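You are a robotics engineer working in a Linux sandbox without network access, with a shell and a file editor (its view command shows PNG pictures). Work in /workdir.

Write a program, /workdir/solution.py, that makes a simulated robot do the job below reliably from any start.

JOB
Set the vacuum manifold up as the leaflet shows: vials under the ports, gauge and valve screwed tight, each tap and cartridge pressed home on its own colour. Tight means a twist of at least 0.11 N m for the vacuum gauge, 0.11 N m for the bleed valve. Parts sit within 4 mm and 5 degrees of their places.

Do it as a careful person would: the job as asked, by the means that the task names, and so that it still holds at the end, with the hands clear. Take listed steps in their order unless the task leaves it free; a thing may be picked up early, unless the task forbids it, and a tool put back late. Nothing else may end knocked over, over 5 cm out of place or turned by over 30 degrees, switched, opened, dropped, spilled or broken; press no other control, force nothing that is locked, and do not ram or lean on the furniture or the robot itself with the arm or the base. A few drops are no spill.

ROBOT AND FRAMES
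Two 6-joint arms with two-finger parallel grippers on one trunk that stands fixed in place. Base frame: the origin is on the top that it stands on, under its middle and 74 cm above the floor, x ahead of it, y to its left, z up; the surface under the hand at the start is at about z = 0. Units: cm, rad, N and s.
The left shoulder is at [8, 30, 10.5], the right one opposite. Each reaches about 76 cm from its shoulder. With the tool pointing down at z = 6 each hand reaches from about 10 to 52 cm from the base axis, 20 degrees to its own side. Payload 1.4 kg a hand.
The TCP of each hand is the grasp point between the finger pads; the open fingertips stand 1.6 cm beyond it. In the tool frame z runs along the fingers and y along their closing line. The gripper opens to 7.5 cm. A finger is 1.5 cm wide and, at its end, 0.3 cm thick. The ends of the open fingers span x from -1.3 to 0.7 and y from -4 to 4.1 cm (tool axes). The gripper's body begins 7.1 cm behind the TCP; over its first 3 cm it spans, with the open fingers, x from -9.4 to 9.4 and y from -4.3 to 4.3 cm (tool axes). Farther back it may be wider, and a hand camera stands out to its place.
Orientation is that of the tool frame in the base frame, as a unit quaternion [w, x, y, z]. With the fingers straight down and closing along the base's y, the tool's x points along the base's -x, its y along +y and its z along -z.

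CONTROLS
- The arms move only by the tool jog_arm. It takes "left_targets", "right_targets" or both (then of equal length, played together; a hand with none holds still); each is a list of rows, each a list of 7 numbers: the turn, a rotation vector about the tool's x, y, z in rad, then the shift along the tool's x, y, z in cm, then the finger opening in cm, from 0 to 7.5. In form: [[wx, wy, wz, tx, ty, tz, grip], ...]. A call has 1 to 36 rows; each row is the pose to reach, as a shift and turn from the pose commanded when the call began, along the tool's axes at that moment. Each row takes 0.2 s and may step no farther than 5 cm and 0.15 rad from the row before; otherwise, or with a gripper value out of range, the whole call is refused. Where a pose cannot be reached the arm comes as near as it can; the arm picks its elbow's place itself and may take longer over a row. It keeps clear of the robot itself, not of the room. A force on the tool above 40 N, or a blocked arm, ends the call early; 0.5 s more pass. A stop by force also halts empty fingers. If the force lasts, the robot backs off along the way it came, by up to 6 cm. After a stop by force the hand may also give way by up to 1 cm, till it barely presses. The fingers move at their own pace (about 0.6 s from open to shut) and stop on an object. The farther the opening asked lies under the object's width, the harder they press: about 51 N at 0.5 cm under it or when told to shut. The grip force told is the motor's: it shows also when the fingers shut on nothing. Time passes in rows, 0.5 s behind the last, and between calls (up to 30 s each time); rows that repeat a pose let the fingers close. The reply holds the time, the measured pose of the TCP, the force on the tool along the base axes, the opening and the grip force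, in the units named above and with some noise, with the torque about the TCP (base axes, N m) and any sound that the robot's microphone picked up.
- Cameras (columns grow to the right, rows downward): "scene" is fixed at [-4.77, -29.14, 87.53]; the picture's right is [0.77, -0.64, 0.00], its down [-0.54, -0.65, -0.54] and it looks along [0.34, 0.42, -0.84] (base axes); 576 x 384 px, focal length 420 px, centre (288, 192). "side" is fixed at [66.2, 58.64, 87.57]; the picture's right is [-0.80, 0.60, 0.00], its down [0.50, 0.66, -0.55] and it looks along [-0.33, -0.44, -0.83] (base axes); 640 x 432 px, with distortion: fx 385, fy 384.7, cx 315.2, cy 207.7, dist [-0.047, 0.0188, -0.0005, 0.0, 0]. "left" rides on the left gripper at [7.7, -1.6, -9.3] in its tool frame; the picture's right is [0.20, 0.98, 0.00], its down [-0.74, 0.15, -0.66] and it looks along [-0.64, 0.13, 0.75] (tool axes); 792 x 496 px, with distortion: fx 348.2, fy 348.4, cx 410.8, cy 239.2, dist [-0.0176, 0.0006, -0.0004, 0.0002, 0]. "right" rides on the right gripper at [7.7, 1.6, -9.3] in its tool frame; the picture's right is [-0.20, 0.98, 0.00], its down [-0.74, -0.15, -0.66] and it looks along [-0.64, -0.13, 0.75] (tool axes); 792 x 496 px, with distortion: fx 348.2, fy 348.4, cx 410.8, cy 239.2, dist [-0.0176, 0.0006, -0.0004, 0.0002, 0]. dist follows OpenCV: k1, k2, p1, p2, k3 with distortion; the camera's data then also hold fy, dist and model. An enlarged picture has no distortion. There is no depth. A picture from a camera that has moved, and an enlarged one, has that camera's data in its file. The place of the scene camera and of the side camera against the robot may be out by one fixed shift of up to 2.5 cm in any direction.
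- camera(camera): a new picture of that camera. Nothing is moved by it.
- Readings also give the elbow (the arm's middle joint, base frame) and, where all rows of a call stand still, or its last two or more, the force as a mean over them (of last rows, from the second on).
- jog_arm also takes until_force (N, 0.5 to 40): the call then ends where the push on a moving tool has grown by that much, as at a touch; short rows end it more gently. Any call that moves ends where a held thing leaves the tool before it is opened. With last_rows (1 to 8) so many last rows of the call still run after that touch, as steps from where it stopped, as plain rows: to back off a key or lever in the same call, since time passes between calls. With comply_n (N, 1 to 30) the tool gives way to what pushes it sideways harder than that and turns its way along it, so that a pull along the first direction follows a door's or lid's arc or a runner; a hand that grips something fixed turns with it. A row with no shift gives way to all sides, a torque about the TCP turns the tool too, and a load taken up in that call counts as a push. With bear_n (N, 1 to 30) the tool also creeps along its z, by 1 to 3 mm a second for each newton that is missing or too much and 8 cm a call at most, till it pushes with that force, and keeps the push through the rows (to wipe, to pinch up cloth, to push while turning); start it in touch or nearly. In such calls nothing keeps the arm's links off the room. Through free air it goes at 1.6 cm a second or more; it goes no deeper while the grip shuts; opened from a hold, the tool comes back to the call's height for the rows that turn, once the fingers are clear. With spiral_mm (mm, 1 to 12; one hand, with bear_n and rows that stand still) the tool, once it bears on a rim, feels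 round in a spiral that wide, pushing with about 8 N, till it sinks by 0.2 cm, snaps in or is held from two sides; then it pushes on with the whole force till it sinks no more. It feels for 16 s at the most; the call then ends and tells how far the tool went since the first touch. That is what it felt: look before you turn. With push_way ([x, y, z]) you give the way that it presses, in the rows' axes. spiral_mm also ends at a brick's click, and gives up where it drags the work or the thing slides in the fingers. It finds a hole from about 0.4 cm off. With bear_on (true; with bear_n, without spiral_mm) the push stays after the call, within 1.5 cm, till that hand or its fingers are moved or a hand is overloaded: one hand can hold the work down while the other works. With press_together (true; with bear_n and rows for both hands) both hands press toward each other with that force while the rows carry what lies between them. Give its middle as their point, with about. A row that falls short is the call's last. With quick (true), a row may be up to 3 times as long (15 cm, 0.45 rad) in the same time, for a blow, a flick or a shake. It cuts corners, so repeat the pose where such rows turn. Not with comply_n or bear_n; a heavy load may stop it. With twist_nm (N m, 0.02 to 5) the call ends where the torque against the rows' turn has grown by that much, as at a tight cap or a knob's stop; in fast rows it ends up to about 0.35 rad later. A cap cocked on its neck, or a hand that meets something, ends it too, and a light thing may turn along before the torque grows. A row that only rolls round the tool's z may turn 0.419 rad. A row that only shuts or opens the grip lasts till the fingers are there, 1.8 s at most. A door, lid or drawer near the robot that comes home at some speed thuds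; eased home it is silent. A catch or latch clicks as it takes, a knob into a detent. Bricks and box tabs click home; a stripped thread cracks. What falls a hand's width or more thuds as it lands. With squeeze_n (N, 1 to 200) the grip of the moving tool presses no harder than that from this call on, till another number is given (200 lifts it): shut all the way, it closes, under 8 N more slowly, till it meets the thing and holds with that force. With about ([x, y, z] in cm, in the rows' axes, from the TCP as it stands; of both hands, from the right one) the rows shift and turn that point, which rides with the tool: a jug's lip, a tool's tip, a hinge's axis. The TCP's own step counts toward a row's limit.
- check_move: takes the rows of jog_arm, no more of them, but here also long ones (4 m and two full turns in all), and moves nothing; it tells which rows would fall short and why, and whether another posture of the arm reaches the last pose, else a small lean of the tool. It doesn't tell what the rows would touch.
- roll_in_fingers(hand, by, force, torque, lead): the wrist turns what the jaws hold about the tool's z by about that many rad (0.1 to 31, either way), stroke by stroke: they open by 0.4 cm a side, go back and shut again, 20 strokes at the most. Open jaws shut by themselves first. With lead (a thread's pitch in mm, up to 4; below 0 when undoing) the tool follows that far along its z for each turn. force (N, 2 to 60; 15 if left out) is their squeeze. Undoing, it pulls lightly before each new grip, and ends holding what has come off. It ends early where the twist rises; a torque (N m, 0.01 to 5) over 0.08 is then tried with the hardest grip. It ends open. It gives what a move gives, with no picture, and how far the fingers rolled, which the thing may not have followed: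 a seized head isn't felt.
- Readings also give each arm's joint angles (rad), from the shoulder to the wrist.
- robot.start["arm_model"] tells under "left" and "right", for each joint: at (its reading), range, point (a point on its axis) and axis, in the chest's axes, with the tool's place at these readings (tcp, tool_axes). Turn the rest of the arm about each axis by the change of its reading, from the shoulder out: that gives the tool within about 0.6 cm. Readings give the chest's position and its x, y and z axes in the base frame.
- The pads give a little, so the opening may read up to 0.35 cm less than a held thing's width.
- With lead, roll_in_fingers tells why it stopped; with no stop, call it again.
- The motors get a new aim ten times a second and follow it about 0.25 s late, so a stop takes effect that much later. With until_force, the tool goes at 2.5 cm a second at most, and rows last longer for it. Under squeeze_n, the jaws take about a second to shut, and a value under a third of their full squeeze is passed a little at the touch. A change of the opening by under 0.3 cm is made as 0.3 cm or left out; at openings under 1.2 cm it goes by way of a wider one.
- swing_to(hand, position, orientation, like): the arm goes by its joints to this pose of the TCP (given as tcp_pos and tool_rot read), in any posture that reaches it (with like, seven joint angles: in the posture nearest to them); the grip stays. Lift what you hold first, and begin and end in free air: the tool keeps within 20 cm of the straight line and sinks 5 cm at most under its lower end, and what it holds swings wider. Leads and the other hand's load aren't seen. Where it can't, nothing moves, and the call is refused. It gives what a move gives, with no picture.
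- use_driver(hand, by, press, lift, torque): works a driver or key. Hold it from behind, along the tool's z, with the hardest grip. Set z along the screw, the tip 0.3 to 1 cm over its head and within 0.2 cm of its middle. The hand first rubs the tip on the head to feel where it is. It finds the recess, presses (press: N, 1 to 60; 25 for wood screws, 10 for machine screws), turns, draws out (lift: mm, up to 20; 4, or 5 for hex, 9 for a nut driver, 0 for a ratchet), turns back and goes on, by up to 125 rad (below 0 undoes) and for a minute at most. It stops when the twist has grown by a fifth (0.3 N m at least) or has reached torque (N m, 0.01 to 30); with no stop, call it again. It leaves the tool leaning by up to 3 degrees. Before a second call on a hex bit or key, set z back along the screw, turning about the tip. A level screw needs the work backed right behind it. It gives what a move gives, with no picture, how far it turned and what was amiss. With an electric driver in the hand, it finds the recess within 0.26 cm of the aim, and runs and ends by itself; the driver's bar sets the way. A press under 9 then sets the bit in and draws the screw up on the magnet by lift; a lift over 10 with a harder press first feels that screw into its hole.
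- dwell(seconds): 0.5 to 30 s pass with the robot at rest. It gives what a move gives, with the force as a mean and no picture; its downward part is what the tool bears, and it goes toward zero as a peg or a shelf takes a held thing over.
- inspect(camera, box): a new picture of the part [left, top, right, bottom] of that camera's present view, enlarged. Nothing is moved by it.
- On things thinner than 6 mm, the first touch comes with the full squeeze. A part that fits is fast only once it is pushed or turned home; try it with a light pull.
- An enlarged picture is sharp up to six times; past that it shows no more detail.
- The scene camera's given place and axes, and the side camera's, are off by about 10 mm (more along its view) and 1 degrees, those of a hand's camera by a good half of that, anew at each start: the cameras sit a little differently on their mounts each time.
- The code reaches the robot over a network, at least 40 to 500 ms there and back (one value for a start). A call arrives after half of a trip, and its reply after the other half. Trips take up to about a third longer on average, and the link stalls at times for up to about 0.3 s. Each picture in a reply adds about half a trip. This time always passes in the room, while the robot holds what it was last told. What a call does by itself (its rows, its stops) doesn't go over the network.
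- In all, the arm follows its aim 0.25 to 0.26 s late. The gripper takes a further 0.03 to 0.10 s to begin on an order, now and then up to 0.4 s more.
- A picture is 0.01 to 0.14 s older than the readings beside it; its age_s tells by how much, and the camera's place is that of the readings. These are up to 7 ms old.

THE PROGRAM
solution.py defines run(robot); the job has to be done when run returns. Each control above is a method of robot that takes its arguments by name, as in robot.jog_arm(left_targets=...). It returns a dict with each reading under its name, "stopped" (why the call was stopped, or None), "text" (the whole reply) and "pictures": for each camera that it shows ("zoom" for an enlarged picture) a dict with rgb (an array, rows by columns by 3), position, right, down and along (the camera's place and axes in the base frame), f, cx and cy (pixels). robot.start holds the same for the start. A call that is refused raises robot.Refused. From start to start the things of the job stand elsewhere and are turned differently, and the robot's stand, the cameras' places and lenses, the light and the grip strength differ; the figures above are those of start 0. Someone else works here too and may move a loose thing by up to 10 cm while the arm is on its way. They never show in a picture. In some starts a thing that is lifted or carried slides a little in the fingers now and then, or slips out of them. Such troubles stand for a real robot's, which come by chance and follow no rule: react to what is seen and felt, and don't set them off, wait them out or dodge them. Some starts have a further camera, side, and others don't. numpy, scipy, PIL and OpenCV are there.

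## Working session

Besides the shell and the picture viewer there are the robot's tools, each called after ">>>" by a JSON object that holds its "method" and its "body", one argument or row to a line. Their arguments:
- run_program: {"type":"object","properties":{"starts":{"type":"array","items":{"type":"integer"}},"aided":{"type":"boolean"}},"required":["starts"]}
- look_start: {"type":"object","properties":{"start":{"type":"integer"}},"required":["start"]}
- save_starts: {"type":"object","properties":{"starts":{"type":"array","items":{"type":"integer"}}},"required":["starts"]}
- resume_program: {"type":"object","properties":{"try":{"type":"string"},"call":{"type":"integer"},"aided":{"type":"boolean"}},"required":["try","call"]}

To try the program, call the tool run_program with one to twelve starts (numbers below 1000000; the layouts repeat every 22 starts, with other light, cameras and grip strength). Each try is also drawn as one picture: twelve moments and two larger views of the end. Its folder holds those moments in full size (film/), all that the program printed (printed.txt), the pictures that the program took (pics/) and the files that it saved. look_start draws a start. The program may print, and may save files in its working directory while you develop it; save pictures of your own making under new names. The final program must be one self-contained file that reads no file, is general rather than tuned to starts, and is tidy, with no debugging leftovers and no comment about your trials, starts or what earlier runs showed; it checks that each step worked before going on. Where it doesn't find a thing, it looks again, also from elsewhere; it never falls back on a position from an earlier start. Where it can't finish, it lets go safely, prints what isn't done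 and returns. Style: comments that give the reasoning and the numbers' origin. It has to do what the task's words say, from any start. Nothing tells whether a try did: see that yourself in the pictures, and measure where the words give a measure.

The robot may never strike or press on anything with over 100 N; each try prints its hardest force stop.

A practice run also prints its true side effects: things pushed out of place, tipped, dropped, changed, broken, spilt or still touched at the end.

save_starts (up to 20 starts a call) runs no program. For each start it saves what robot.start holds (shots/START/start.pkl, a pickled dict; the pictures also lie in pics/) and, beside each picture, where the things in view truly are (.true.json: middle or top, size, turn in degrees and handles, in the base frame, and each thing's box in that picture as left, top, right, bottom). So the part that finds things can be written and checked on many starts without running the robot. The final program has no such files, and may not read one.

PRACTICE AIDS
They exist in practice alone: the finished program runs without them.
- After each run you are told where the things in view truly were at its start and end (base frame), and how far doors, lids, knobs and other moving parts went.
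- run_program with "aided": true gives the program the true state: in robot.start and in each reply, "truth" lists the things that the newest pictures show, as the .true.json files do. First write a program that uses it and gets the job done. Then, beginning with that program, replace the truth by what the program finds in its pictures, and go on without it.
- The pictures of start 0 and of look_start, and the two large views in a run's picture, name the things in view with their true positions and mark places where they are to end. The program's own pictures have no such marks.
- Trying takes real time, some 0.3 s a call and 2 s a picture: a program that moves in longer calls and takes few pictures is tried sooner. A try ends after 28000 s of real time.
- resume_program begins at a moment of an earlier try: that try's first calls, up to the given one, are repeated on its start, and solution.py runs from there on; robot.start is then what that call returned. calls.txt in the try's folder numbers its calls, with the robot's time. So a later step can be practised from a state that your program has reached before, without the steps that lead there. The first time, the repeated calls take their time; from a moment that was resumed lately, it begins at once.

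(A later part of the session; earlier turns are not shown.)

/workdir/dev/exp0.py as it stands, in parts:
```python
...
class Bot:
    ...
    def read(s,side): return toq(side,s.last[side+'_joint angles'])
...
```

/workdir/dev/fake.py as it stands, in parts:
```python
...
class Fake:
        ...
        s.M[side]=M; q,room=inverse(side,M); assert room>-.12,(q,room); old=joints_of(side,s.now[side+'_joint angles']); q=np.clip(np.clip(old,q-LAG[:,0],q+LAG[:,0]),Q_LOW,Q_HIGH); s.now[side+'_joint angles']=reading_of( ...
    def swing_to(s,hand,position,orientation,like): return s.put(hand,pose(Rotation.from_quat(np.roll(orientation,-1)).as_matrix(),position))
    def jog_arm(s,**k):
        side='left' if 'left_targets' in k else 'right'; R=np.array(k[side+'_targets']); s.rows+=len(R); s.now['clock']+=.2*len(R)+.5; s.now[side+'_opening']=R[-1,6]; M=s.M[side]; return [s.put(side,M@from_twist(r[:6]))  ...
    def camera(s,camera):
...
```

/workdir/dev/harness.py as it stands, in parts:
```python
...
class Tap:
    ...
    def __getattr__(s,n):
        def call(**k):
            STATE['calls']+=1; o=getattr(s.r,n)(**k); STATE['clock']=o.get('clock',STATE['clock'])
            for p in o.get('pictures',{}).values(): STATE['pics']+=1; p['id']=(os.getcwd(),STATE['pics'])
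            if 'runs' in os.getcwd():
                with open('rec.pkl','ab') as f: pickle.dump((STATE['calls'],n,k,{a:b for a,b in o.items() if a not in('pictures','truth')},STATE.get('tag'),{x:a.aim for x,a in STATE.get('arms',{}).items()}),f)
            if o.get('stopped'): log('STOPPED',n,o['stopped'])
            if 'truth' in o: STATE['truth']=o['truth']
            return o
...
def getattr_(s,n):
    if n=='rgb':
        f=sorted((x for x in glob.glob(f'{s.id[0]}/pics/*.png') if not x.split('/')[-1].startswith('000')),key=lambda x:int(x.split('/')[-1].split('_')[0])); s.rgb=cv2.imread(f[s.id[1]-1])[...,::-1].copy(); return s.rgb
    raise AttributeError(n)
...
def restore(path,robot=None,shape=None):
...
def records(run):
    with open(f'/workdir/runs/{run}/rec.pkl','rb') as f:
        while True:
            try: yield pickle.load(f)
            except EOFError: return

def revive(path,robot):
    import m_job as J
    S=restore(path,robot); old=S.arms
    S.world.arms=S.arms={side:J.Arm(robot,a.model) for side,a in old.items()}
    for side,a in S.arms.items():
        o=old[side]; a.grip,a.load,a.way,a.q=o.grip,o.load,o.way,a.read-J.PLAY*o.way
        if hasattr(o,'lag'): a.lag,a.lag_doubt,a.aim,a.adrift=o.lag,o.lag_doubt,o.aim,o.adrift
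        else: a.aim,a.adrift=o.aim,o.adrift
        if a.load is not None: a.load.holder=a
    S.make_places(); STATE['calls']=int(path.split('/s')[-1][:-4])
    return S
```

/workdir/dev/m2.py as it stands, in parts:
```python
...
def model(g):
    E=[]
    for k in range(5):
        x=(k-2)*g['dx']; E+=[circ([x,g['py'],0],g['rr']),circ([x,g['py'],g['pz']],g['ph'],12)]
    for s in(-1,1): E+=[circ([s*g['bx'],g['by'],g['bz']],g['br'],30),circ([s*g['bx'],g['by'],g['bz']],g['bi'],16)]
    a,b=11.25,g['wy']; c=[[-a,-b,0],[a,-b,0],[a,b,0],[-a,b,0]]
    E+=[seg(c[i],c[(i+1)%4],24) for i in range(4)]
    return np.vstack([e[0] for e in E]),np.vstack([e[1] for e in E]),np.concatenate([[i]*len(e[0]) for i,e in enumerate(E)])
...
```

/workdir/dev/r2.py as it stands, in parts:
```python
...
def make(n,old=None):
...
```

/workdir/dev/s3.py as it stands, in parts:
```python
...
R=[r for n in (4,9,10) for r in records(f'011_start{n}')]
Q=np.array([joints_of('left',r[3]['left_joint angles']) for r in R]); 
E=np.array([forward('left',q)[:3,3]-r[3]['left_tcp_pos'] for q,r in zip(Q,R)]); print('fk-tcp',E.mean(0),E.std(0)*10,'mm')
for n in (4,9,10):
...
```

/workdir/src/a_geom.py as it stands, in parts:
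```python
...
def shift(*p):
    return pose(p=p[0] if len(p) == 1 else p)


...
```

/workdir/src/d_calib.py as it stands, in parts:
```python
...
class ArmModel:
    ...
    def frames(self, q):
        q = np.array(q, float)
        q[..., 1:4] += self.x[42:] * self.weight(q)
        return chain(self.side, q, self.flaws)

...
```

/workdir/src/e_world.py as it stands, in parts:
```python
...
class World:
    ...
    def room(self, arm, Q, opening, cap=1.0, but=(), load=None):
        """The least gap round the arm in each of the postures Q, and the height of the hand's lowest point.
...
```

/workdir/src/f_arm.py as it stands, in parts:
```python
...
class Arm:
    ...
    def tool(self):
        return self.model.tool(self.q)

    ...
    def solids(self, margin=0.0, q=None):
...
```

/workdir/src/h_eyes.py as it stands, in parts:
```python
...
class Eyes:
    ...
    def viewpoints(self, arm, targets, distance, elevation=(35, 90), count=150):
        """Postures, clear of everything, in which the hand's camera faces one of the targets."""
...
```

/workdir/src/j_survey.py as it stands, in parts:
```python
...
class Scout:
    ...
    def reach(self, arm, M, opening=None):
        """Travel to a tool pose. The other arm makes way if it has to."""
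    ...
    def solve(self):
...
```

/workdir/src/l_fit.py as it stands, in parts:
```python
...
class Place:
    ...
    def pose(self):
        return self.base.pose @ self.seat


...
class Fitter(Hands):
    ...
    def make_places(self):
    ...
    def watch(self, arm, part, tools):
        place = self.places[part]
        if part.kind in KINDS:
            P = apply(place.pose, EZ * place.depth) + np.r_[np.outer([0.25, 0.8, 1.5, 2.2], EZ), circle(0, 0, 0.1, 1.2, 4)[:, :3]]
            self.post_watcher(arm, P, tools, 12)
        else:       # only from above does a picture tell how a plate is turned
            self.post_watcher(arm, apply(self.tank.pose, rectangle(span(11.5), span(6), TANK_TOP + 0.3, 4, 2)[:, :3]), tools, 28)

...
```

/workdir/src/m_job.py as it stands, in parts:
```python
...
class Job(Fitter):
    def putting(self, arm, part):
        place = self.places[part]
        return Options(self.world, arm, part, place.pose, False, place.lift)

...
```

>>> {"method": "resume_program", "body": {
  "try": "010_start4",
  "call": 502,
  "aided": true
}}

```text
start 4: the program ran to its end; ended at 1797 s after 672 calls; force stops 0; side effects: spe lid is still touched; spe tap red is still touched; picture: runs/012_start4/film.png
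truly, at the start (base frame, cm): manifold tank middle [31.0, 18.7, 5.0], turned -90.0 degrees; manifold tube rack middle [46.4, 55.4, 4.4], turned -85.0 degrees; manifold cover middle [23.0, 53.0, 3.1], turned 29.0 degrees; collection vial middle [13.3, 9.2, 3.8], turned -49.0 degrees; collection vial middle [54.4, 6.1, 3.8], turned 44.0 degrees; collection vial middle [20.9, -10.8, 3.8], turned -143.0 degrees; collection vial middle [41.5, 11.0, 3.8], turned 47.0 degrees; collection vial middle [17.4, -6.9, 3.8], turned -87.0 degrees; red manifold tap middle [56.1, -18.0, 0.5], turned -17.0 degrees; red cartridge middle [36.2, 0.8, 0.9], turned -85.0 degrees; yellow manifold tap middle [42.7, 23.8, 0.5], turned 1.0 degrees; yellow cartridge middle [34.7, -24.9, 0.9], turned 124.0 degrees; green manifold tap middle [8.7, -15.7, 0.5], turned 162.0 degrees; green cartridge middle [53.5, 17.3, 0.9], turned -12.0 degrees; blue manifold tap middle [21.2, 20.0, 0.5], turned 95.0 degrees; blue cartridge middle [26.3, -10.2, 0.9], turned -93.0 degrees
truly, at the end (base frame, cm): manifold tank middle [31.1, 18.5, 5.0], turned -91.0 degrees; manifold tube rack middle [31.2, 19.7, 5.1], turned -91.0 degrees; manifold cover middle [31.3, 19.8, 11.1], turned -91.0 degrees; collection vial middle [28.7, 12.1, 4.9], turned -39.0 degrees; collection vial middle [28.8, 27.3, 4.9], turned 107.0 degrees; collection vial middle [28.7, 19.7, 4.9], turned -66.0 degrees; collection vial middle [28.7, 16.0, 4.9], turned 95.0 degrees; collection vial middle [29.0, 23.6, 4.9], turned 34.0 degrees; red manifold tap middle [24.3, 29.0, 9.2], turned -148.0 degrees; red cartridge middle [36.2, 0.8, 0.9], turned -85.0 degrees; yellow manifold tap middle [42.7, 23.8, 0.5], turned 1.0 degrees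; yellow cartridge middle [34.7, -24.9, 0.9], turned 124.0 degrees; green manifold tap middle [8.7, -15.7, 0.5], turned 162.0 degrees; green cartridge middle [53.5, 17.3, 0.9], turned -12.0 degrees; blue manifold tap middle [21.2, 20.0, 0.5], turned 95.0 degrees; blue cartridge middle [26.3, -10.2, 0.9], turned -93.0 degrees
```

```bash
cd /workdir/runs/012_start4; grep -vE "measure|watcher|in hand" log.txt | sed -E 's/ c[0-9]+ p[0-9]+//; s/np.float64//g; s/left joints allow.*//; s/  +/ /g' | cut -c1-215 | head -84
```

```text
[502 t0] PLAN gauge 1.8
[505 t784] take gauge left slant 30 open 6.0 score 1.0 98 moved [-0.04 0.1 -0.08] at [19.61 27.77 2.41]
[509 t789] close on [ 0. 0.14 -0.2 ] [-0.07 -0.01 0.01] spare 0.9
[510 t791] opening 4.06 want 4.17
 offset [-0.18 0.17 2.26] tilt [-0.3 -0.7] yaw -118.3 doubt [0.04 0.04 0.03]
[519 t811] peck 0 start [ 0.03 -0.03 -0.04] left [-0.14 0.09 0.52] force [4.7 0.3 7.2]
 offset [-0.01 0.08 0.57] tilt [ 0.3 -0. ] yaw -119.2 doubt [0.04 0.04 0.03]
[522 t815] turned 1.7000000000000002 [0.18 0.09 0.52] [-3.3 -0.5 0.8] 
 offset [-0. 0.01 0.57] tilt [ 0.5 -0.1] yaw 150.7 doubt [0.05 0.03 0.02]
 offset [-0.01 0.02 0.57] tilt [ 0.5 -0.1] yaw 150.2 doubt [0.04 0.03 0.02]
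[529 t819] SET gauge True
[529 t819] stroke left 3.12 0.0 0.22000000000000003
 offset [0.01 0. 0.56] tilt [0.2 0.1] yaw 150.0 doubt [0.05 0.04 0.04]
[541 t853] stroke 0 squeeze 10 miss [ 0. -0.01 -0. ] open 4.03 10.1 [(0.07, 14, -2, 'left '), (0.14, 13, 4, 'left '), (0.08, 20, 4, 'left ')]
 offset [-0.02 0. 0.49] tilt [0.7 0.2] yaw 150.2 doubt [0.05 0.04 0.04]
[552 t874] stroke 1 squeeze 10 miss [ 0.08 -0.02 -0.04] open 4.09 10.1 [(0.1, 15, 0, 'left '), (0.1, 9, 4, 'left '), (0.11, 25, 5, 'left ')]
 offset [-0.03 0. 0.44] tilt [ 1.3 -0.1] yaw 150.3 doubt [0.05 0.04 0.04]
[563 t895] stroke 2 squeeze 10 miss [0.01 0.03 0.07] open 4.09 11.6 [(0.07, 10, 1, 'left '), (0.07, 14, 5, 'left '), (0.1, 16, 4, 'left ')]
 offset [-0.01 0.02 0.34] tilt [ 0.4 -0.2] yaw 150.3 doubt [0.05 0.04 0.03]
[572 t915] stroke 3 squeeze 10 miss [ 0.03 0.05 -0.04] open 4.09 9.7 [(0.1, 10, 0, 'left '), (0.09, 10, 5, 'left '), (0.06, 21, 1, 'left ')]
 offset [-0.03 0.02 0.26] tilt [ 0.4 -0.1] yaw 150.3 doubt [0.05 0.04 0.03]
[581 t934] stroke 4 squeeze 10 miss [-0.03 0.01 0.04] open 4.09 10.6 [(0.13, 9, 0, 'left '), (0.11, 15, 4, 'left '), (0.09, 17, 4, 'left ')]
 offset [-0.03 0.04 0.18] tilt [ 0.3 -0.2] yaw 149.8 doubt [0.05 0.04 0.03]
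[590 t952] stroke 5 squeeze 10 miss [0. 0.02 0.04] open 4.06 9.1 [(0.09, 10, -1, 'left '), (0.3, 32, 3, 'left '), (0.25, 31, 1, 'left ')]
 offset [-0.01 0. 0.15] tilt [0.4 0.1] yaw 150.1 doubt [0.05 0.04 0.03]
[602 t974] stroke 6 squeeze 10 miss [ 0.07 -0.09 0.03] open 4.09 7.7 [(0.23, 31, -2, 'left '), (0.18, 21, 4, 'left '), (0.15, 13, 2, 'left ')]
 offset [ 0. -0.01 0.15] tilt [0.1 0.3] yaw 150.4 doubt [0.05 0.04 0.03]
[613 t995] stroke 7 squeeze 10 miss [0.03 0.05 0.01] open 4.06 11.4 [(0.25, 36, 0, 'left '), (0.28, 29, 2, 'left '), (0.29, 37, 1, 'left ')]
 offset [-0. -0. 0.16] tilt [ 0.2 -0. ] yaw 150.5 doubt [0.05 0.04 0.03]
[622 t1014] stroke 8 squeeze 10 miss [ 0.03 0.07 -0.01] open 4.09 7.7 [(0.11, 25, 0, 'left '), (0.2, 23, 4, 'left '), (0.25, 27, 1, 'left ')]
 offset [ 0.01 -0.01 0.17] tilt [ 0. -0.1] yaw 150.4 doubt [0.05 0.04 0.03]
[631 t1033] stroke 9 squeeze 10 miss [-0.07 -0.09 0.1 ] open 4.09 7.5 [(0.24, 29, 0, 'left '), (0.18, 22, 3, 'left '), (0.2, 30, 2, 'left ')]
 offset [ 0.01 -0.02 0.16] tilt [-0. 0.] yaw 150.4 doubt [0.05 0.04 0.03]
[640 t1052] stroke 10 squeeze 10 miss [-0.02 0.05 -0.12] open 4.06 10.4 [(0.23, 34, -1, 'left '), (0.23, 27, 3, 'left '), (0.22, 34, 3, 'left ')]
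 offset [0. 0.01 0.17] tilt [ 0. -0.4] yaw 150.4 doubt [0.05 0.04 0.03]
[652 t1074] stroke 11 squeeze 10 miss [-0.03 -0.01 -0.12] open 4.06 11.4 [(0.25, 36, 1, 'left '), (0.27, 31, 3, 'left '), (0.28, 29, 1, 'left ')]
 offset [ 0.03 -0.01 0.17] tilt [-0.1 -0.1] yaw 150.9 doubt [0.05 0.04 0.03]
[657 t1078] PLAN valve 1.7
[661 t1092] take valve left slant 77 open 4.4 score 0.76 76 moved [-0.01 -0.09 0.01] at [42.08 32.46 1.14]
[667 t1100] close on [0.23 0.05 0.21] [0.25 0.04 0.22] spare 0.9
[673 t1107] close on [0.06 0.04 0.17] [0.06 0.04 0.17] spare 0.9
[674 t1109] opening 2.34 want 2.64
 offset [-0.16 0.14 1.82] tilt [-0.4 -0.1] yaw 55.4 doubt [0.05 0.04 0.03]
[686 t1128] peck 0 start [-0.04 -0.11 -0.1 ] left [0.03 0.33 0.46] force [-1. 2.6 7.7]
 offset [-0.11 0.09 0.48] tilt [-0.5 -0.9] yaw 55.0 doubt [0.05 0.04 0.02]
[689 t1130] turned 0.1 [-0.05 0.28 0.45] [-3. 2.8 8.7] 
 offset [-0.11 0.12 0.48] tilt [-1.1 -1.7] yaw 54.5 doubt [0.05 0.04 0.02]
 offset [-0.01 0.03 0.56] tilt [-0.1 -0.7] yaw 53.5 doubt [0.04 0.04 0.02]
[696 t1134] SET valve True
[696 t1134] stroke left 2.99 10.0 0.22000000000000003
 offset [ 0.03 -0.09 0.55] tilt [-0.3 1. ] yaw 54.4 doubt [0.06 0.04 0.05]
[711 t1168] stroke 0 squeeze 10 miss [-1.15 0.19 3.52] open 0.0 25.3 [(0.12, -80, 4, 'left '), (0.07, -75, -4, 'left '), (0.08, -60, -2, 'left ')]
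 offset [-0.02 -0.06 0.56] tilt [0.3 1.2] yaw 55.1 doubt [0.06 0.04 0.04]
[725 t1193] stroke 1 squeeze 10 miss [-1.4 0.3 4.3] open 0.0 1.2 [(0.08, -76, 4, 'left '), (0.09, -72, -4, 'left '), (0.05, -55, -3, 'left ')]
 offset [-0.05 -0.01 0.53] tilt [1.1 0.4] yaw 55.2 doubt [0.06 0.04 0.04]
[739 t1217] stroke 2 squeeze 10 miss [-1.39 0.18 4.27] open 0.0 11.3 [(0.1, -78, 2, 'left '), (0.08, -73, -2, 'left '), (0.05, -55, -4, 'left ')]
 offset [ 0.01 -0.04 0.52] tilt [0.4 0.9] yaw 55.2 doubt [0.06 0.04 0.04]
[753 t1242] stroke 3 squeeze 10 miss [-1.18 0.23 4.05] open 0.0 0.1 [(0.09, -76, 3, 'left '), (0.1, -70, -1, 'left '), (0.08, -58, -3, 'left ')]
 offset [-0.02 0.03 0.53] tilt [ 0.7 -0.2] yaw 55.2 doubt [0.05 0.04 0.04]
[767 t1267] stroke 4 squeeze 10 miss [-1.27 0.07 4.22] open 0.0 0.0 [(0.08, -78, 3, 'left '), (0.07, -74, -2, 'left '), (0.11, -57, -4, 'left ')]
 offset [ 0.02 -0. 0.53] tilt [0.2 0.4] yaw 55.1 doubt [0.05 0.04 0.04]
[781 t1292] stroke 5 squeeze 10 miss [-1.29 0.13 4.18] open 0.0 5.7 [(0.1, -77, 4, 'left '), (0.08, -86, -2, 'left '), (0.04, -58, -5, 'left ')]
 offset [ 0.01 -0.03 0.52] tilt [0.4 1. ] yaw 55.1 doubt [0.05 0.04 0.04]
[795 t1317] stroke 6 squeeze 10 miss [-1.22 0.28 4.07] open 0.0 18.3 [(0.04, -77, 3, 'left '), (0.08, -72, -3, 'left '), (0.06, -67, -3, 'left ')]
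 offset [-0.02 0.01 0.52] tilt [0.8 0.5] yaw 55.2 doubt [0.05 0.04 0.04]
[809 t1342] stroke 7 squeeze 10 miss [-1.36 0.25 4.23] open 0.0 17.8 [(0.09, -78, 2, 'left '), (0.1, -75, -2, 'left '), (0.08, -56, -3, 'left ')]
 offset [-0.02 0.02 0.51] tilt [ 1. -0.2] yaw 55.1 doubt [0.05 0.04 0.04]
[823 t1367] stroke 8 squeeze 10 miss [-1.4 0.26 3.69] open 0.0 0.0 [(0.11, -84, 3, 'left '), (0.08, -75, -5, 'left '), (0.07, -56, -2, 'left ')]
 offset [-0.04 0.07 0.52] tilt [ 1. -0.6] yaw 55.2 doubt [0.05 0.04 0.03]
[837 t1391] stroke 9 squeeze 10 miss [-1.3 0.22 3.99] open 0.0 4.1 [(0.07, -75, 3, 'left '), (0.09, -70, -3, 'left '), (0.02, -56, -5, 'left ')]
 offset [ 0.05 -0.02 0.55] tilt [-0.7 0.9] yaw 54.9 doubt [0.05 0.04 0.04]
[851 t1416] stroke 10 squeeze 10 miss [-1.21 0.02 4.24] open 0.0 29.3 [(0.12, -80, 3, 'left '), (0.11, -73, -2, 'left '), (0.05, -59, -3, 'left ')]
 offset [ 0.04 -0.02 0.57] tilt [-0.9 1.1] yaw 54.9 doubt [0.05 0.04 0.04]
[865 t1440] stroke 11 squeeze 10 miss [-1.28 0.18 3.73] open 0.0 4.7 [(0.07, -78, 2, 'left '), (0.1, -71, -2, 'left '), (0.04, -57, -1, 'left ')]
 offset [ 0.02 -0.02 0.55] tilt [-0.4 1.2] yaw 55.0 doubt [0.05 0.04 0.04]
[879 t1465] stroke 12 squeeze 15 miss [-1.23 0.29 4.01] open 0.07 0.0 [(0.07, -76, 3, 'left '), (0.08, -69, -4, 'left '), (0.06, -53, -3, 'left ')]
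 offset [ 0.04 -0.03 0.56] tilt [-0.5 1.3] yaw 55.1 doubt [0.05 0.04 0.03]
[893 t1490] stroke 13 squeeze 20 miss [-1.22 0.06 4.4 ] open 0.0 2.1 [(0.07, -77, 4, 'left '), (0.1, -69, -3, 'left '), (0.09, -52, -3, 'left ')]
 offset [ 0.04 -0.03 0.56] tilt [-0.6 1.5] yaw 55.1 doubt [0.05 0.03 0.04]
[907 t1514] stroke 14 squeeze 30 miss [-1.3 0.01 4.28] open 0.0 40.4 [(0.09, -77, 2, 'left '), (0.1, -70, -3, 'left '), (0.08, -65, -1, 'left ')]
 offset [ 0.02 -0.03 0.53] tilt [-0.2 1.4] yaw 55.0 doubt [0.05 0.04 0.04]
[921 t1538] stroke 15 squeeze 45 miss [-1.44 0.16 4.36] open 0.0 10.7 [(0.08, -73, 3, 'left '), (0.11, -66, -3, 'left '), (0.1, -50, -3, 'left ')]
 offset [ 0.06 -0.02 0.56] tilt [-1.1 1.1] yaw 55.1 doubt [0.05 0.04 0.04]
[926 t1542] PLAN red tap 2.6
```

```bash
cd /workdir/dev; python - <<'E'
from harness import *
import re
for n,name,k,o,*_ in records('012_start4'):
    t=re.sub(r'\b(left|right)_[a-z_ ]+: *(\[[^\]]*\]|[-\d.]+)|chest \w+: *\[.*\]|clock: [\d.]+|(left|right) joints allow.*?\]|\s+',' ',o.get('text','')).replace('  ','').strip()
    if name in('jog_arm','swing_to') and t: print(n,name,len(k.get('left_targets',k.get('right_targets',[]))),t[:260])
    if n in(698,699,700,701): print('   ',n,name,o.get('left_joint angles'),o.get('left_tcp_pos'))
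print(o.keys())
E
cd ../runs/012_start4; sed -n '/PLAN red tap/,$p' log.txt | grep -vE "measure|watcher" | sed -E 's/ c[0-9]+ p[0-9]+//; s/np.float64//g; s/(left|right) joints allow.*//; s/  +/ /g' | cut -c1-150 | head -34; ls -l --time-style=+%T rec.pkl s5*.pkl s6*.pkl s9*.pkl s1*.pkl | awk '{print $6,$7}' | tr '\n' ' '
```

```text
    698 jog_arm [0.457, -0.506, 0.0, 2.346, 0.182, 1.41, -0.091] [35.5, 12.93, 18.5]
699 jog_arm 24 left hand out of reach, approached as far as the arm can: row 20 (row 20: joint 4 at its end (1 is at the shoulder); short by 0.3 cm and 0.035 rad)
    699 jog_arm [0.585, 0.155, 0.0, 1.37, 1.531, 1.857, 1.339] [32.5, 13.19, 19.1]
    700 jog_arm [0.583, 0.155, 0.0, 1.37, 1.531, 1.854, 1.34] [32.48, 13.13, 19.1]
    701 inspect None None
1085 jog_arm 12 right hand out of reach, approached as far as the arm can: row 7 (row 7: the arm would meet the other arm; short by 0.5 cm and 0.052 rad) the right forearm leant on something, up to 12 N
1086 jog_arm 9 the right forearm leant on something, up to 12 N
1089 jog_arm 4 right hand out of reach, approached as far as the arm can: row 3 (row 3: the arm would meet the other arm; short by 0.6 cm and 0.052 rad) the right forearm leant on something, up to 7 N
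1092 jog_arm 5 right hand out of reach, approached as far as the arm can: row 2 (row 2: the arm would meet the other arm; short by 0.5 cm and 0.035 rad) the right forearm leant on something, up to 9 N
1095 jog_arm 2 right hand out of reach, approached as far as the arm can: row 1 (row 1: the arm would meet the other arm; short by 1.3 cm and 0.035 rad) the right forearm leant on something, up to 9 N
1096 jog_arm 2 right hand out of reach, approached as far as the arm can: row 1 (row 1: the arm would meet the other arm; short by 1.3 cm and 0.017 rad) the right forearm leant on something, up to 7 N
1097 jog_arm 2 right hand out of reach, approached as far as the arm can: row 1 (row 1: the arm would meet the other arm; short by 1.3 cm and 0.017 rad) the right forearm leant on something, up to 7 N
1098 jog_arm 2 right hand out of reach, approached as far as the arm can: row 1 (row 1: the arm would meet the other arm; short by 1.3 cm and 0.017 rad) the right forearm leant on something, up to 7 N
1099 jog_arm 11 right hand out of reach, approached as far as the arm can: row 6 (row 6: the arm would meet the other arm; short by 0.4 cm and 0.07 rad) the right forearm leant on something, up to 10 N
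1102 jog_arm 13 right hand out of reach, approached as far as the arm can: row 3 (row 3: the arm is stretched; short by 0.8 cm and 0.105 rad) the right forearm leant on something, up to 12 N
1103 jog_arm 2 right hand out of reach, approached as far as the arm can: row 1 (row 1: the arm is stretched; short by 2.7 cm and 0.07 rad) the right forearm leant on something, up to 8 N
1104 jog_arm 2 right hand out of reach, approached as far as the arm can: row 1 (row 1: the arm would meet the other arm; short by 1.7 cm and 0.035 rad) the right forearm leant on something, up to 8 N
1105 jog_arm 2 right hand out of reach, approached as far as the arm can: row 1 (row 1: the arm would meet the other arm; short by 1.9 cm and 0.035 rad) the right forearm leant on something, up to 7 N
1106 jog_arm 2 right hand out of reach, approached as far as the arm can: row 1 (row 1: the arm would meet the other arm; short by 1.8 cm and 0.035 rad) the right forearm leant on something, up to 7 N
1107 jog_arm 29 the right forearm leant on something, up to 7 N
1110 jog_arm 15 the right forearm leant on something, up to 6 N
1112 jog_arm 2 the right forearm leant on something, up to 6 N
1113 jog_arm 2 right hand out of reach, approached as far as the arm can: row 1 (row 1: the arm would meet the other arm; short by 1.3 cm and 0.017 rad) the right forearm leant on something, up to 6 N
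1114 jog_arm 2 right hand out of reach, approached as far as the arm can: row 1 (row 1: the arm would meet the other arm; short by 0.7 cm and 0.017 rad) the right forearm leant on something, up to 6 N
1115 jog_arm 32 right hand out of reach, approached as far as the arm can: row 1 (row 1: the arm would meet the other arm; short by 0.8 cm and 0.07 rad) the right forearm leant on something, up to 6 N
1118 jog_arm 22 right hand out of reach, approached as far as the arm can: row 1 (row 1: the arm would meet the other arm; short by 0.6 cm and 0.087 rad) the right forearm leant on something, up to 6 N
1119 jog_arm 2 right hand out of reach, approached as far as the arm can: row 1 (row 1: the arm would meet the other arm; short by 3.4 cm and 0.087 rad) the right forearm leant on something, up to 6 N
1120 jog_arm 2 right hand out of reach, approached as far as the arm can: row 1 (row 1: the arm would meet the other arm; short by 1.1 cm and 0.017 rad) the right forearm leant on something, up to 6 N
1121 jog_arm 2 right hand out of reach, approached as far as the arm can: row 1 (row 1: the arm would meet the other arm; short by 1.1 cm and 0.017 rad) the right forearm leant on something, up to 6 N
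1122 jog_arm 2 right hand out of reach, approached as far as the arm can: row 1 (row 1: the arm would meet the other arm; short by 1.1 cm and 0.017 rad) the right forearm leant on something, up to 6 N
1123 jog_arm 32 right hand out of reach, approached as far as the arm can: row 1 (row 1: the arm would meet the other arm; short by 0.9 cm and 0.07 rad) the right forearm leant on something, up to 6 N
1126 jog_arm 22 right hand out of reach, approached as far as the arm can: row 1 (row 1: the arm would meet the other arm; short by 0.6 cm and 0.07 rad) the right forearm leant on something, up to 6 N
1127 jog_arm 2 right hand out of reach, approached as far as the arm can: row 1 (row 1: the arm would meet the other arm; short by 3.5 cm and 0.087 rad) the right forearm leant on something, up to 6 N
1128 jog_arm 2 right hand out of reach, approached as far as the arm can: row 1 (row 1: the arm would meet the other arm; short by 1.5 cm and 0.017 rad) the right forearm leant on something, up to 6 N
1129 jog_arm 2 right hand out of reach, approached as far as the arm can: row 1 (row 1: the arm would meet the other arm; short by 1.5 cm and 0.017 rad) the right forearm leant on something, up to 6 N
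1130 jog_arm 2 right hand out of reach, approached as far as the arm can: row 1 (row 1: the arm would meet the other arm; short by 1.5 cm and 0.017 rad) the right forearm leant on something, up to 6 N
1131 jog_arm 32 right hand out of reach, approached as far as the arm can: row 1 (row 1: the arm would meet the other arm; short by 0.8 cm and 0.052 rad) the right forearm leant on something, up to 6 N
1134 jog_arm 22 right hand out of reach, approached as far as the arm can: row 1 (row 1: the arm would meet the other arm; short by 0.5 cm and 0.087 rad) the right forearm leant on something, up to 6 N
1135 jog_arm 2 right hand out of reach, approached as far as the arm can: row 1 (row 1: the arm would meet the other arm; short by 3.5 cm and 0.087 rad) the right forearm leant on something, up to 6 N
1136 jog_arm 2 right hand out of reach, approached as far as the arm can: row 1 (row 1: the arm would meet the other arm; short by 1.2 cm and 0.017 rad) the right forearm leant on something, up to 6 N
1137 jog_arm 2 right hand out of reach, approached as far as the arm can: row 1 (row 1: the arm would meet the other arm; short by 1.2 cm and 0.017 rad) the right forearm leant on something, up to 6 N
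1138 jog_arm 2 right hand out of reach, approached as far as the arm can: row 1 (row 1: the arm would meet the other arm; short by 1.4 cm and 0.017 rad) the right forearm leant on something, up to 6 N
1139 jog_arm 32 right hand out of reach, approached as far as the arm can: row 1 (row 1: the arm would meet the other arm; short by 1.0 cm and 0.07 rad) the right forearm leant on something, up to 6 N
1142 jog_arm 22 right hand out of reach, approached as far as the arm can: row 1 (row 1: the arm would meet the other arm; short by 0.5 cm and 0.087 rad) the right forearm leant on something, up to 6 N
1143 jog_arm 2 right hand out of reach, approached as far as the arm can: row 1 (row 1: the arm would meet the other arm; short by 3.6 cm and 0.105 rad) the right forearm leant on something, up to 6 N
1144 jog_arm 2 right hand out of reach, approached as far as the arm can: row 1 (row 1: the arm would meet the other arm; short by 1.7 cm and 0.035 rad) the right forearm leant on something, up to 7 N
1145 jog_arm 2 right hand out of reach, approached as far as the arm can: row 1 (row 1: the arm would meet the other arm; short by 1.7 cm and 0.035 rad) the right forearm leant on something, up to 6 N
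1146 jog_arm 2 right hand out of reach, approached as far as the arm can: row 1 (row 1: the arm would meet the other arm; short by 1.7 cm and 0.035 rad) the right forearm leant on something, up to 6 N
1147 jog_arm 33 right hand out of reach, approached as far as the arm can: row 1 (row 1: the arm would meet the other arm; short by 1.0 cm and 0.087 rad) the right forearm leant on something, up to 6 N
1150 jog_arm 22 right hand out of reach, approached as far as the arm can: row 1 (row 1: the arm would meet the other arm; short by 0.5 cm and 0.087 rad) the right forearm leant on something, up to 6 N
1151 jog_arm 2 right hand out of reach, approached as far as the arm can: row 1 (row 1: the arm would meet the other arm; short by 3.6 cm and 0.105 rad) the right forearm leant on something, up to 6 N
1152 jog_arm 2 right hand out of reach, approached as far as the arm can: row 1 (row 1: the arm would meet the other arm; short by 1.9 cm and 0.035 rad) the right forearm leant on something, up to 6 N
1153 jog_arm 2 right hand out of reach, approached as far as the arm can: row 1 (row 1: the arm would meet the other arm; short by 1.8 cm and 0.035 rad) the right forearm leant on something, up to 6 N
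1154 jog_arm 2 right hand out of reach, approached as far as the arm can: row 1 (row 1: the arm would meet the other arm; short by 1.8 cm and 0.035 rad) the right forearm leant on something, up to 6 N
1155 jog_arm 32 right hand out of reach, approached as far as the arm can: row 1 (row 1: the arm would meet the other arm; short by 1.1 cm and 0.087 rad) the right forearm leant on something, up to 6 N
1158 jog_arm 22 right hand out of reach, approached as far as the arm can: row 1 (row 1: the arm would meet the other arm; short by 0.4 cm and 0.087 rad) the right forearm leant on something, up to 6 N
1159 jog_arm 2 right hand out of reach, approached as far as the arm can: row 1 (row 1: the arm would meet the other arm; short by 3.6 cm and 0.105 rad) the right forearm leant on something, up to 6 N
1160 jog_arm 2 right hand out of reach, approached as far as the arm can: row 1 (row 1: the arm would meet the other arm; short by 1.7 cm and 0.035 rad) the right forearm leant on something, up to 6 N
1161 jog_arm 2 right hand out of reach, approached as far as the arm can: row 1 (row 1: the arm would meet the other arm; short by 1.7 cm and 0.035 rad) the right forearm leant on something, up to 6 N
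1162 jog_arm 2 right hand out of reach, approached as far as the arm can: row 1 (row 1: the arm would meet the other arm; short by 1.7 cm and 0.035 rad) the right forearm leant on something, up to 6 N
1163 jog_arm 32 right hand out of reach, approached as far as the arm can: row 1 (row 1: the arm would meet the other arm; short by 1.1 cm and 0.087 rad) the right forearm leant on something, up to 6 N
1166 jog_arm 22 right hand out of reach, approached as far as the arm can: row 1 (row 1: the arm would meet the other arm; short by 0.5 cm and 0.087 rad) the right forearm leant on something, up to 6 N
1167 jog_arm 2 right hand out of reach, approached as far as the arm can: row 1 (row 1: the arm would meet the other arm; short by 3.5 cm and 0.105 rad) the right forearm leant on something, up to 6 N
1168 jog_arm 2 the right forearm leant on something, up to 6 N
1169 jog_arm 2 the right forearm leant on something, up to 6 N
1170 jog_arm 2 the right forearm leant on something, up to 6 N
1171 jog_arm 32 the right forearm leant on something, up to 9 N
1174 jog_arm 23 the right forearm leant on something, up to 11 N
dict_keys(['stopped', 'text', 'clock', 'left_tcp_pos', 'left_tool_rot', 'left_wrist_force', 'left_torque', 'left_opening', 'left_gripper_force', 'left_joint angles', 'left_elbow', 'right_tcp_pos', 'right_tool_rot', 'right_wrist_force', 'right_torque', 'right_opening', 'right_gripper_force', 'right_joint angles', 'right_elbow', "right joints allow a turn about the tool's z of", 'the right forearm leant on something, up to 11 N', 'chest position', 'chest axes'])
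[926 t1542] PLAN red tap 2.6
[931 t1560] take red tap right slant 65 open 2.9 score 0.88 107 moved [-0.14 0.02 0.04] at [ 55.82 -19.55 0.61]
[939 t1570] close on [-0.04 0.19 0.09] [-0.02 0.18 0.09] spare 0.9
[940 t1572] opening 0.98 want 1.12
[942 t1573] in hand 0.77 83 [ 0.2 0.9 -0.6 -0.07 -0. -0.04] opening 0.98
 offset [ 0.24 -0.12 2.31] tilt [0.1 0.7] yaw -83.9 doubt [0.18 0.15 0.05]
[952 t1592] peck 0 start [-0.01 -0.06 -0.11] left [-0.17 -0.04 0.79] force [-1.5 -1.3 5.9]
 offset [0.02 0.08 0.9 ] tilt [0.5 0.9] yaw -84.6 doubt [0.13 0.14 0.05]
[960 t1599] peck 1 start [-0.05 0.13 -0.09] left [-0. 0.08 0.93] force [ 0.5 -1.1 2.7]
 offset [0.15 0.17 0.81] tilt [0.3 1.3] yaw -84.5 doubt [0.13 0.18 0.05]
[965 t1604] peck 2 start [-0.01 -0.04 -0.15] left [0.02 0.04 0.97] force [-0.3 0.4 3.4]
 offset [0.13 0.04 0.91] tilt [0.7 0.6] yaw -84.3 doubt [0.13 0.14 0.05]
[970 t1608] peck 3 start [ 0.02 0.02 -0.08] left [-0. -0.26 1.08] force [-0.1 1.4 3.3]
 offset [ 0.06 -0.21 1.1 ] tilt [0.2 1.2] yaw -84.3 doubt [0.13 0.14 0.05]
[978 t1616] peck 4 start [ 0.04 -0.04 -0. ] left [-0.05 0.15 0.96] force [1.8 0.7 3.6]
 offset [0.07 0.23 0.9 ] tilt [0.4 1. ] yaw -84.6 doubt [0.13 0.13 0.05]
[986 t1623] peck 5 start [-0.03 -0.05 -0.02] left [-0.05 0.03 1.11] force [-0.4 0.9 4.5]
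 offset [-0.02 0.12 1.01] tilt [0.2 0.9] yaw -84.3 doubt [0.13 0.13 0.05]
[992 t1629] peck 6 start [0.03 0.02 0.06] left [-0.1 -0.11 1.08] force [ 1.2 -0.6 3.7]
 offset [ 0.07 -0.11 1.07] tilt [0. 1.4] yaw -84.7 doubt [0.13 0.13 0.05]
[997 t1634] peck 7 start [ 0.03 -0.05 -0.07] left [0.05 0.21 1.07] force [0.2 0.3 2.7]
 offset [0.16 0.27 0.98] tilt [0.2 1.3] yaw -84.6 doubt [0.13 0.14 0.05]
[1002 t1638] peck 8 start [-0.07 -0.02 0.09] left [-0.12 -0.16 1.08] force [-0.6 2. 3.6]
 offset [-0.09 -0.14 1.07] tilt [0.5 1.8] yaw -84.2 doubt [0.14 0.18 0.05]
[1008 t1644] peck 9 start [ 0.02 0.04 -0.04] left [-0. 0.11 1.28] force [ 0. -0.2 3.6]
 offset [0.16 0.13 1.29] tilt [0.6 1.3] yaw -84.3 doubt [0.13 0.14 0.05]
[1011 t1645] TROUBLE the red tap does not go in
 offset [0.05 0.02 2.55] tilt [0.6 0.5] yaw -101.9 doubt [0.28 0.11 0.05]
[1019 t1656] peck 0 start [-0.02 -0.04 -0.07] left [-0.04 0.06 0.78] force [-1.4 -1.9 4.7]
 offset [0.17 0.09 0.8 ] tilt [0.6 0.7] yaw -102.8 doubt [0.16 0.09 0.05]
[1027 t1664] peck 1 start [ 0.04 0.05 -0.38] left [-0. -0.13 1.13] force [-1. 1.3 5.1]
 offset [0.09 0.04 1.02] tilt [0.1 1.8] yaw -102.6 doubt [0.19 0.09 0.05]
[1031 t1667] peck 2 start [ 0.04 0.03 -0.08] left [0.02 0.02 1.08] force [-0.7 0. 5.5]
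 offset [0.19 0.07 0.95] tilt [0.2 1.1] yaw -102.3 doubt [0.19 0.09 0.05]
13:30:48 rec.pkl 13:22:26 s1011.pkl 13:25:55 s1083.pkl 12:48:47 s502.pkl 12:49:27 s512.pkl 13:02:21 s657.pkl 13:03:28 s676.pkl 13:17:41 s926.pkl 13:18:36 s942.pkl 
```

```bash
cd /workdir/runs/012_start4; sed -n '/PLAN red tap/,$p' log.txt | grep -E "measure|watcher" | sed -E 's/ c[0-9]+ p[0-9]+//; s/  +/ /g' | cut -c1-200 | sed -n '1,4p;13,15p'; cat ../../dev/tv.py | head -30; cd ../../dev; rm -f ../v/*.png; python tv.py 012_start4 944-954 2
```

```text
[945 t1585] watcher left stays worth 0.0 far 33 across 0.67 up 0.73
[948 t1586] measure [(0.58, 85, 0), (0.54, 125, 0), (0.0, 0, 0), (0.0, 0, 0)] grip [-0.3 -0.4 0.3 -0.02 0.05 0.15] base [-0. 0. -0.1 0.01 0.03 -0.02] cam [0. 0. 0. 0. 0. 0.] 
[954 t1592] measure [(0.61, 70, 0), (0.76, 29, 0), (0.0, 0, 0), (0.0, 0, 0)] grip [ 0.3 0.3 0.1 -0.03 0.04 0. ] base [-0. -0.1 0.2 -0.02 -0.05 -0.08] cam [0. 0. 0. 0. 0. 0.] 
[962 t1599] measure [(0.62, 76, 0), (0.84, 31, 0), (0.0, 0, 0), (0.0, 0, 0)] grip [ 0.1 0.1 0.1 -0.02 0.02 -0. ] base [ 0. -0.1 0.1 -0.03 -0.01 0.04] cam [0. 0. 0. 0. 0. 0.] 
[1013 t1650] watcher left stays worth 0.0 far 32 across 0.6 up 0.73
[1016 t1652] measure [(0.62, 87, 0), (0.6, 150, 0), (0.0, 0, 0), (0.0, 0, 0)] grip [-0.1 -0.1 0.1 0. -0. -0.01] base [ 0. -0.2 -0. 0.02 -0.02 -0.02] cam [0. 0. 0. 0. 0. 0.] 
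[1021 t1656] measure [(0.61, 74, 0), (0.69, 36, 0), (0.0, 0, 0), (0.0, 0, 0)] grip [ 0. 0. 0. -0.02 0.01 -0. ] base [ 0. 0. 0. -0.1 0.03 -0.08] cam [0. 0. 0. 0. 0. 0.] 
# tv.py RUN first last [cols] : sheet of the traced fits of calls first..last
from sv import *
import c_shapes as C
def shape(name):
    w=name.split(); 
    if w[0] in COLOURS: return getattr(C,w[1]+'_shape')(COLOURS[w[0]])
    return getattr(C,w[0]+'_shape')()
def traces(run):
    with open(f'/workdir/runs/{run}/trace.pkl','rb') as f:
        while True:
            try: yield pickle.load(f)
            except EOFError: return
def pic(d): p=Picture.__new__(Picture); p.__dict__.update(d); return p
if __name__=='__main__':
    run=sys.argv[1]; want=[]
    for a in sys.argv[2].split(','): want+=range(int(a.split('-')[0]),int(a.split('-')[-1])+1)
    cols=int(sys.argv[3]) if len(sys.argv)>3 else 2; k=1.5/cols if cols>1 else 1; G={}
    for call,tag,d,items in traces(run):
        if call in want: G.setdefault(call,[pic(d),[],[]]); G[call][1]+=items; G[call][2].append(tag)
    ims=[]
    for call,(p,items,tags) in G.items():
        im=cv2.resize(p.rgb[...,::-1],None,fx=k,fy=k,interpolation=cv2.INTER_AREA)
        for name,M in items if len(sys.argv)<5 else ():
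            o=Outline(p,shape(name),M)
            if len(o.uv):
                off,ok=o.match(max(2,.1*o.scale))
                for u,g,f in zip(o.uv,ok,off): cv2.circle(im,tuple((u*k*16).round().astype(int).tolist()),14,(0,255,0) if g and abs(f)<max(1,.05*o.scale) else (255,0,255),-1,cv2.LINE_AA,4)
        ims.append(label(cv2.resize(im,(int(792*k),int(496*k))),f'{call} {p.side} '+'; '.join(tags)))
    os.system('rm -f /workdir/v/a.png'); sheet(ims,cols)
```

View /workdir/v/a.png

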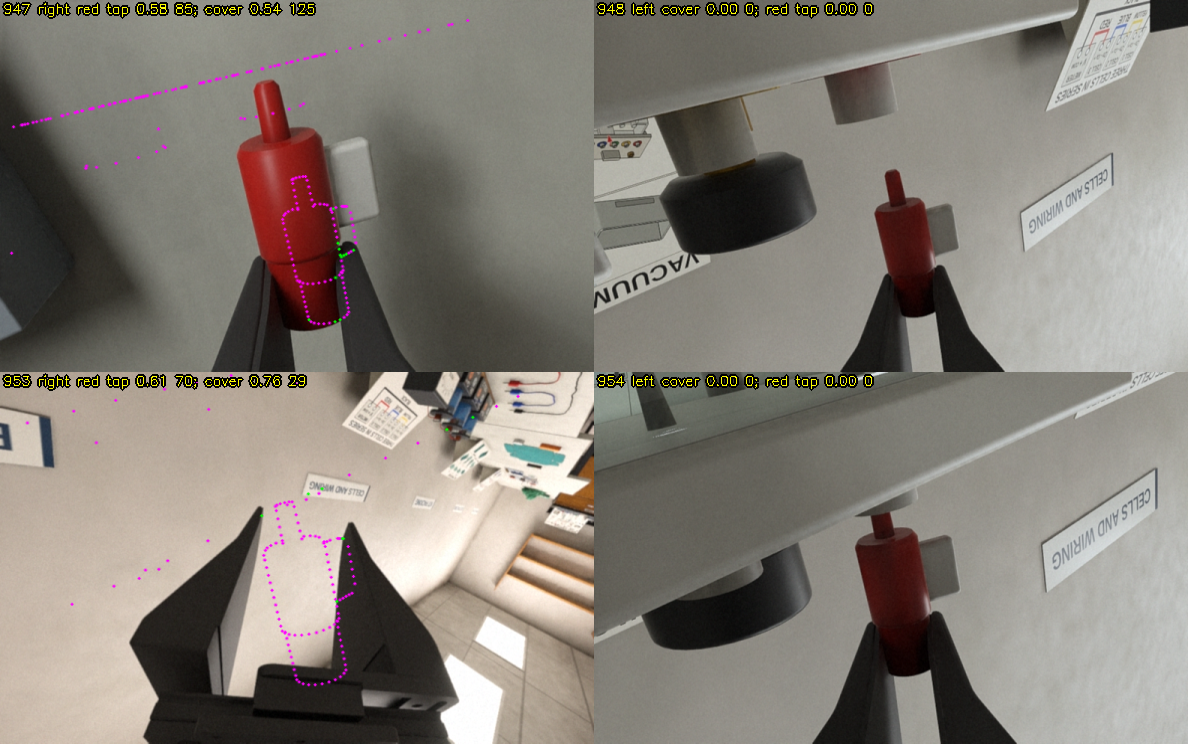

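```bash
cd /workdir/dev
python - <<'E'
import re
s=open('harness.py').read()
s=s.replace("p['id']=(os.getcwd(),STATE['pics'])","p['id']=(os.getcwd(),-STATE['calls'])")
s=s.replace("    if n=='rgb':\n","    if n=='rgb' and s.id[1]<0:\n        s.rgb=cv2.imread(sorted(glob.glob(f'{s.id[0]}/pics/{-s.id[1]:03d}_*.png'))[0])[...,::-1].copy(); return s.rgb\n    if n=='rgb':\n")
open('harness.py','w').write(s)
E
ls ../runs/012_start4/pics | sed -n '5,12p' | tr '\n' ' '; ls ../runs/010_start10/pics | tail -6 | tr '\n' ' '; grep -E "inspect|camera" ../runs/010_start10/calls.txt | tail -3;  grep -E "inspect|camera" ../runs/012_start4/calls.txt | awk '$1>500' | head -3
cat > w1.py <<'E'
from r2 import *
old=restore('/workdir/runs/012_start4/s942.pkl'); S=make(4,old)
S.built=[S.world.things[t.name] for t in old.built]
a=S.arms['right']; t=S.taps[0]; o=old.taps[0]; t.holder=a; t.grip=o.grip; t.width=o.width; a.load=t; a.grip=0; a.opening=1
print({s:x.q for s,x in S.arms.items()})
op=S.putting(a,t); tool=op.tool[0]; print(op.cost,tool[:3,3],tool[:3,2])
go=S.go
def g(*x):
    r=go(*x); print('go',r,x[1]); return r
S.go=g
S.reach(a,shift(0,0,2.2)@tool); print({s:x.q for s,x in S.arms.items()}, S.world.room(a,a.q[None],1,9,S.world.things.values()), S.world.room(S.arms['left'],S.arms['left'].q[None],4,9,S.world.things.values()))
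S.watch(a,t,[shift(0,0,2.2)@tool,tool])
E
python w1.py
```

```text
1011_zoom.json 1011_zoom.png 1012_zoom.json 1012_zoom.png 1019_zoom.json 1019_zoom.png 1020_zoom.json 1020_zoom.png 668_zoom.json 668_zoom.png 673_left.json 673_left.png 674_zoom.json 674_zoom.png 620 905.9 s inspect
625 910.6 s camera
626 910.9 s inspect
501 775.2 s camera
502 775.4 s inspect
505 783.8 s inspect
{'left': array([ 1.25, -0.52,  1.39,  1.14,  0.51,  0.1 ]), 'right': array([ 0.04,  0.81,  1.06,  1.21, -0.23,  1.86])}
[0.74] [29.52 26.08 14.56] [ 0.62  0.76 -0.2 ]Traceback (most recent call last):
  File "/workdir/dev/w1.py", line 11, in <module>
    S.reach(a,shift(0,0,2.2)@tool); print({s:x.q for s,x in S.arms.items()}, S.world.room(a,a.q[None],1,9,S.world.things.values()), S.world.room(S.arms['left'],S.arms['left'].q[None],4,9,S.world.things.values()))
    ~~~~~~~^^^^^^^^^^^^^^^^^^^^^^^
  File "/workdir/src/j_survey.py", line 51, in reach
    travel(self.world, arm, M, opening)
    ~~~~~~^^^^^^^^^^^^^^^^^^^^^^^^^^^^^
  File "/workdir/src/g_plan.py", line 109, in travel
    arm.follow(paced(arm.side, np.vstack([up, across, down]), 3.6))
    ~~~~~~~~~~^^^^^^^^^^^^^^^^^^^^^^^^^^^^^^^^^^^^^^^^^^^^^^^^^^^^^
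  File "/workdir/src/f_arm.py", line 113, in follow
    self.send(aims, **options)
    ~~~~~~~~~^^^^^^^^^^^^^^^^^
  File "/workdir/src/f_arm.py", line 96, in send
    reply = self.robot.jog_arm(**{self.side + "_targets": np.c_[rows, np.full(len(rows), self.grip)].tolist()},
                               **options)
  File "/workdir/dev/harness.py", line 14, in call
    STATE['calls']+=1; o=getattr(s.r,n)(**k); STATE['clock']=o.get('clock',STATE['clock'])
                         ~~~~~~~~~~~~~~^^^^^
  File "/workdir/dev/r2.py", line 12, in jog_arm
    if r[side+'_opening']==0: r[side+'_opening']=s.now[side+'_opening']=s.job.now.width
                                                                        ^^^^^^^^^
AttributeError: 'Job' object has no attribute 'now'
```

```bash
cd /workdir/dev; python - <<'E'
s=open('harness.py').read()
s=s.replace("p['id']=(os.getcwd(),-STATE['calls'])","p['id']=(os.getcwd(),STATE['pics'])")
a=s.index("    if n=='rgb' and s.id[1]<0"); b=s.index("    if n=='rgb':")
s=s[:a]+s[b:]
s=s.replace("    S.make_places();","    STATE['pics']=len(robot.start.get('pictures',{})); S.make_places();")
open('harness.py','w').write(s)
E
sed -i 's/a=S.arms\[.right.\]; t=S.taps\[0\];/a=S.arms["right"]; S.now=t=S.taps[0];/' w1.py; python w1.py 2>&1 | tail -12; python - <<'E'
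from harness import *
for n,name,k,o,*_ in records('012_start4'):
    if n in(942,943,944,945,946,1084,1085): print(n,name,[x[:5] for x in k if 'targets' in x],o.get('left_joint angles'),o.get('right_joint angles'))
E
```

```text
{'left': array([ 1.25, -0.52,  1.39,  1.14,  0.51,  0.1 ]), 'right': array([ 0.04,  0.81,  1.06,  1.21, -0.23,  1.86])}
[0.74] [29.52 26.08 14.56] [ 0.62  0.76 -0.2 ]
{'left': array([ 0.9 , -0.55,  1.45,  1.2 , -0.  , -0.  ]), 'right': array([ 1.28,  0.48,  1.59, -0.33,  0.34,  0.07])} (array([3.71]), array([8.5])) (array([2.87]), array([32.36]))
[5 t12 c1 p0]    watcher left stays worth 0.0 far 30 across 0.64 up 0.75
942 inspect [] None None
943 jog_arm ['left_'] [-1.274, -0.552, 0.0, 1.424, 1.126, 1.023, -0.134] [0.044, 0.82, 0.0, 1.045, 1.204, 1.323, 1.878]
944 jog_arm ['right'] [-1.267, -0.553, 0.0, 1.426, 1.126, 1.035, -0.134] [1.196, 0.452, 0.0, 1.457, -0.138, 1.834, 0.223]
945 jog_arm ['right'] [-1.265, -0.553, 0.0, 1.426, 1.127, 1.037, -0.133] [1.295, 0.499, 0.0, 1.593, -0.311, 1.92, 0.059]
946 jog_arm ['right'] [-1.265, -0.553, 0.0, 1.426, 1.127, 1.037, -0.133] [1.281, 0.503, 0.0, 1.599, -0.335, 1.908, 0.068]
1084 jog_arm ['left_'] [-1.232, -0.546, 0.0, 1.445, 1.134, 1.066, -0.14] [1.363, 0.623, 0.0, 1.386, -0.141, 2.295, 0.204]
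1085 jog_arm ['right'] [-1.23, -0.529, 0.0, 1.447, 1.136, 1.068, -0.14] [1.382, 0.838, 0.0, 0.778, 0.403, 2.56, 0.405]
```

```bash
cd /workdir/dev; cat >> w1.py <<'E'
w=S.arms['left']; a.planned=list(a.model.solve(np.array([shift(0,0,2.2)@tool,tool]))[0]); mid=S.places[t].pose[:3,3]+[0,0,1.5]
for far in((18,35),(35,65)): print(len(S.eyes.viewpoints(w,mid,far,(12,55),60)))
print(np.round(a.model.frames(a.q)[3][:3,3]),np.round(a.model.frames(a.q)[2][:3,3]))
print([round(float(s.gap(np.array([[8,30,z]]))[0]),1) for z in (20,) for s in a.solids(1.5)])
a.planned=[]
for far in((18,35),(35,65)): print(len(S.eyes.viewpoints(w,mid,far,(12,55),60)))
E
python w1.py 2>&1 | tail -6
```

```text
0
0
[18.  7. 27.] [ 10. -16.  33.]
[42.2, 22.6, 16.3, 40.4, 17.3, 13.6, 22.6, 22.2, 21.9, 21.8, 22.2, 11.7]
0
0
```

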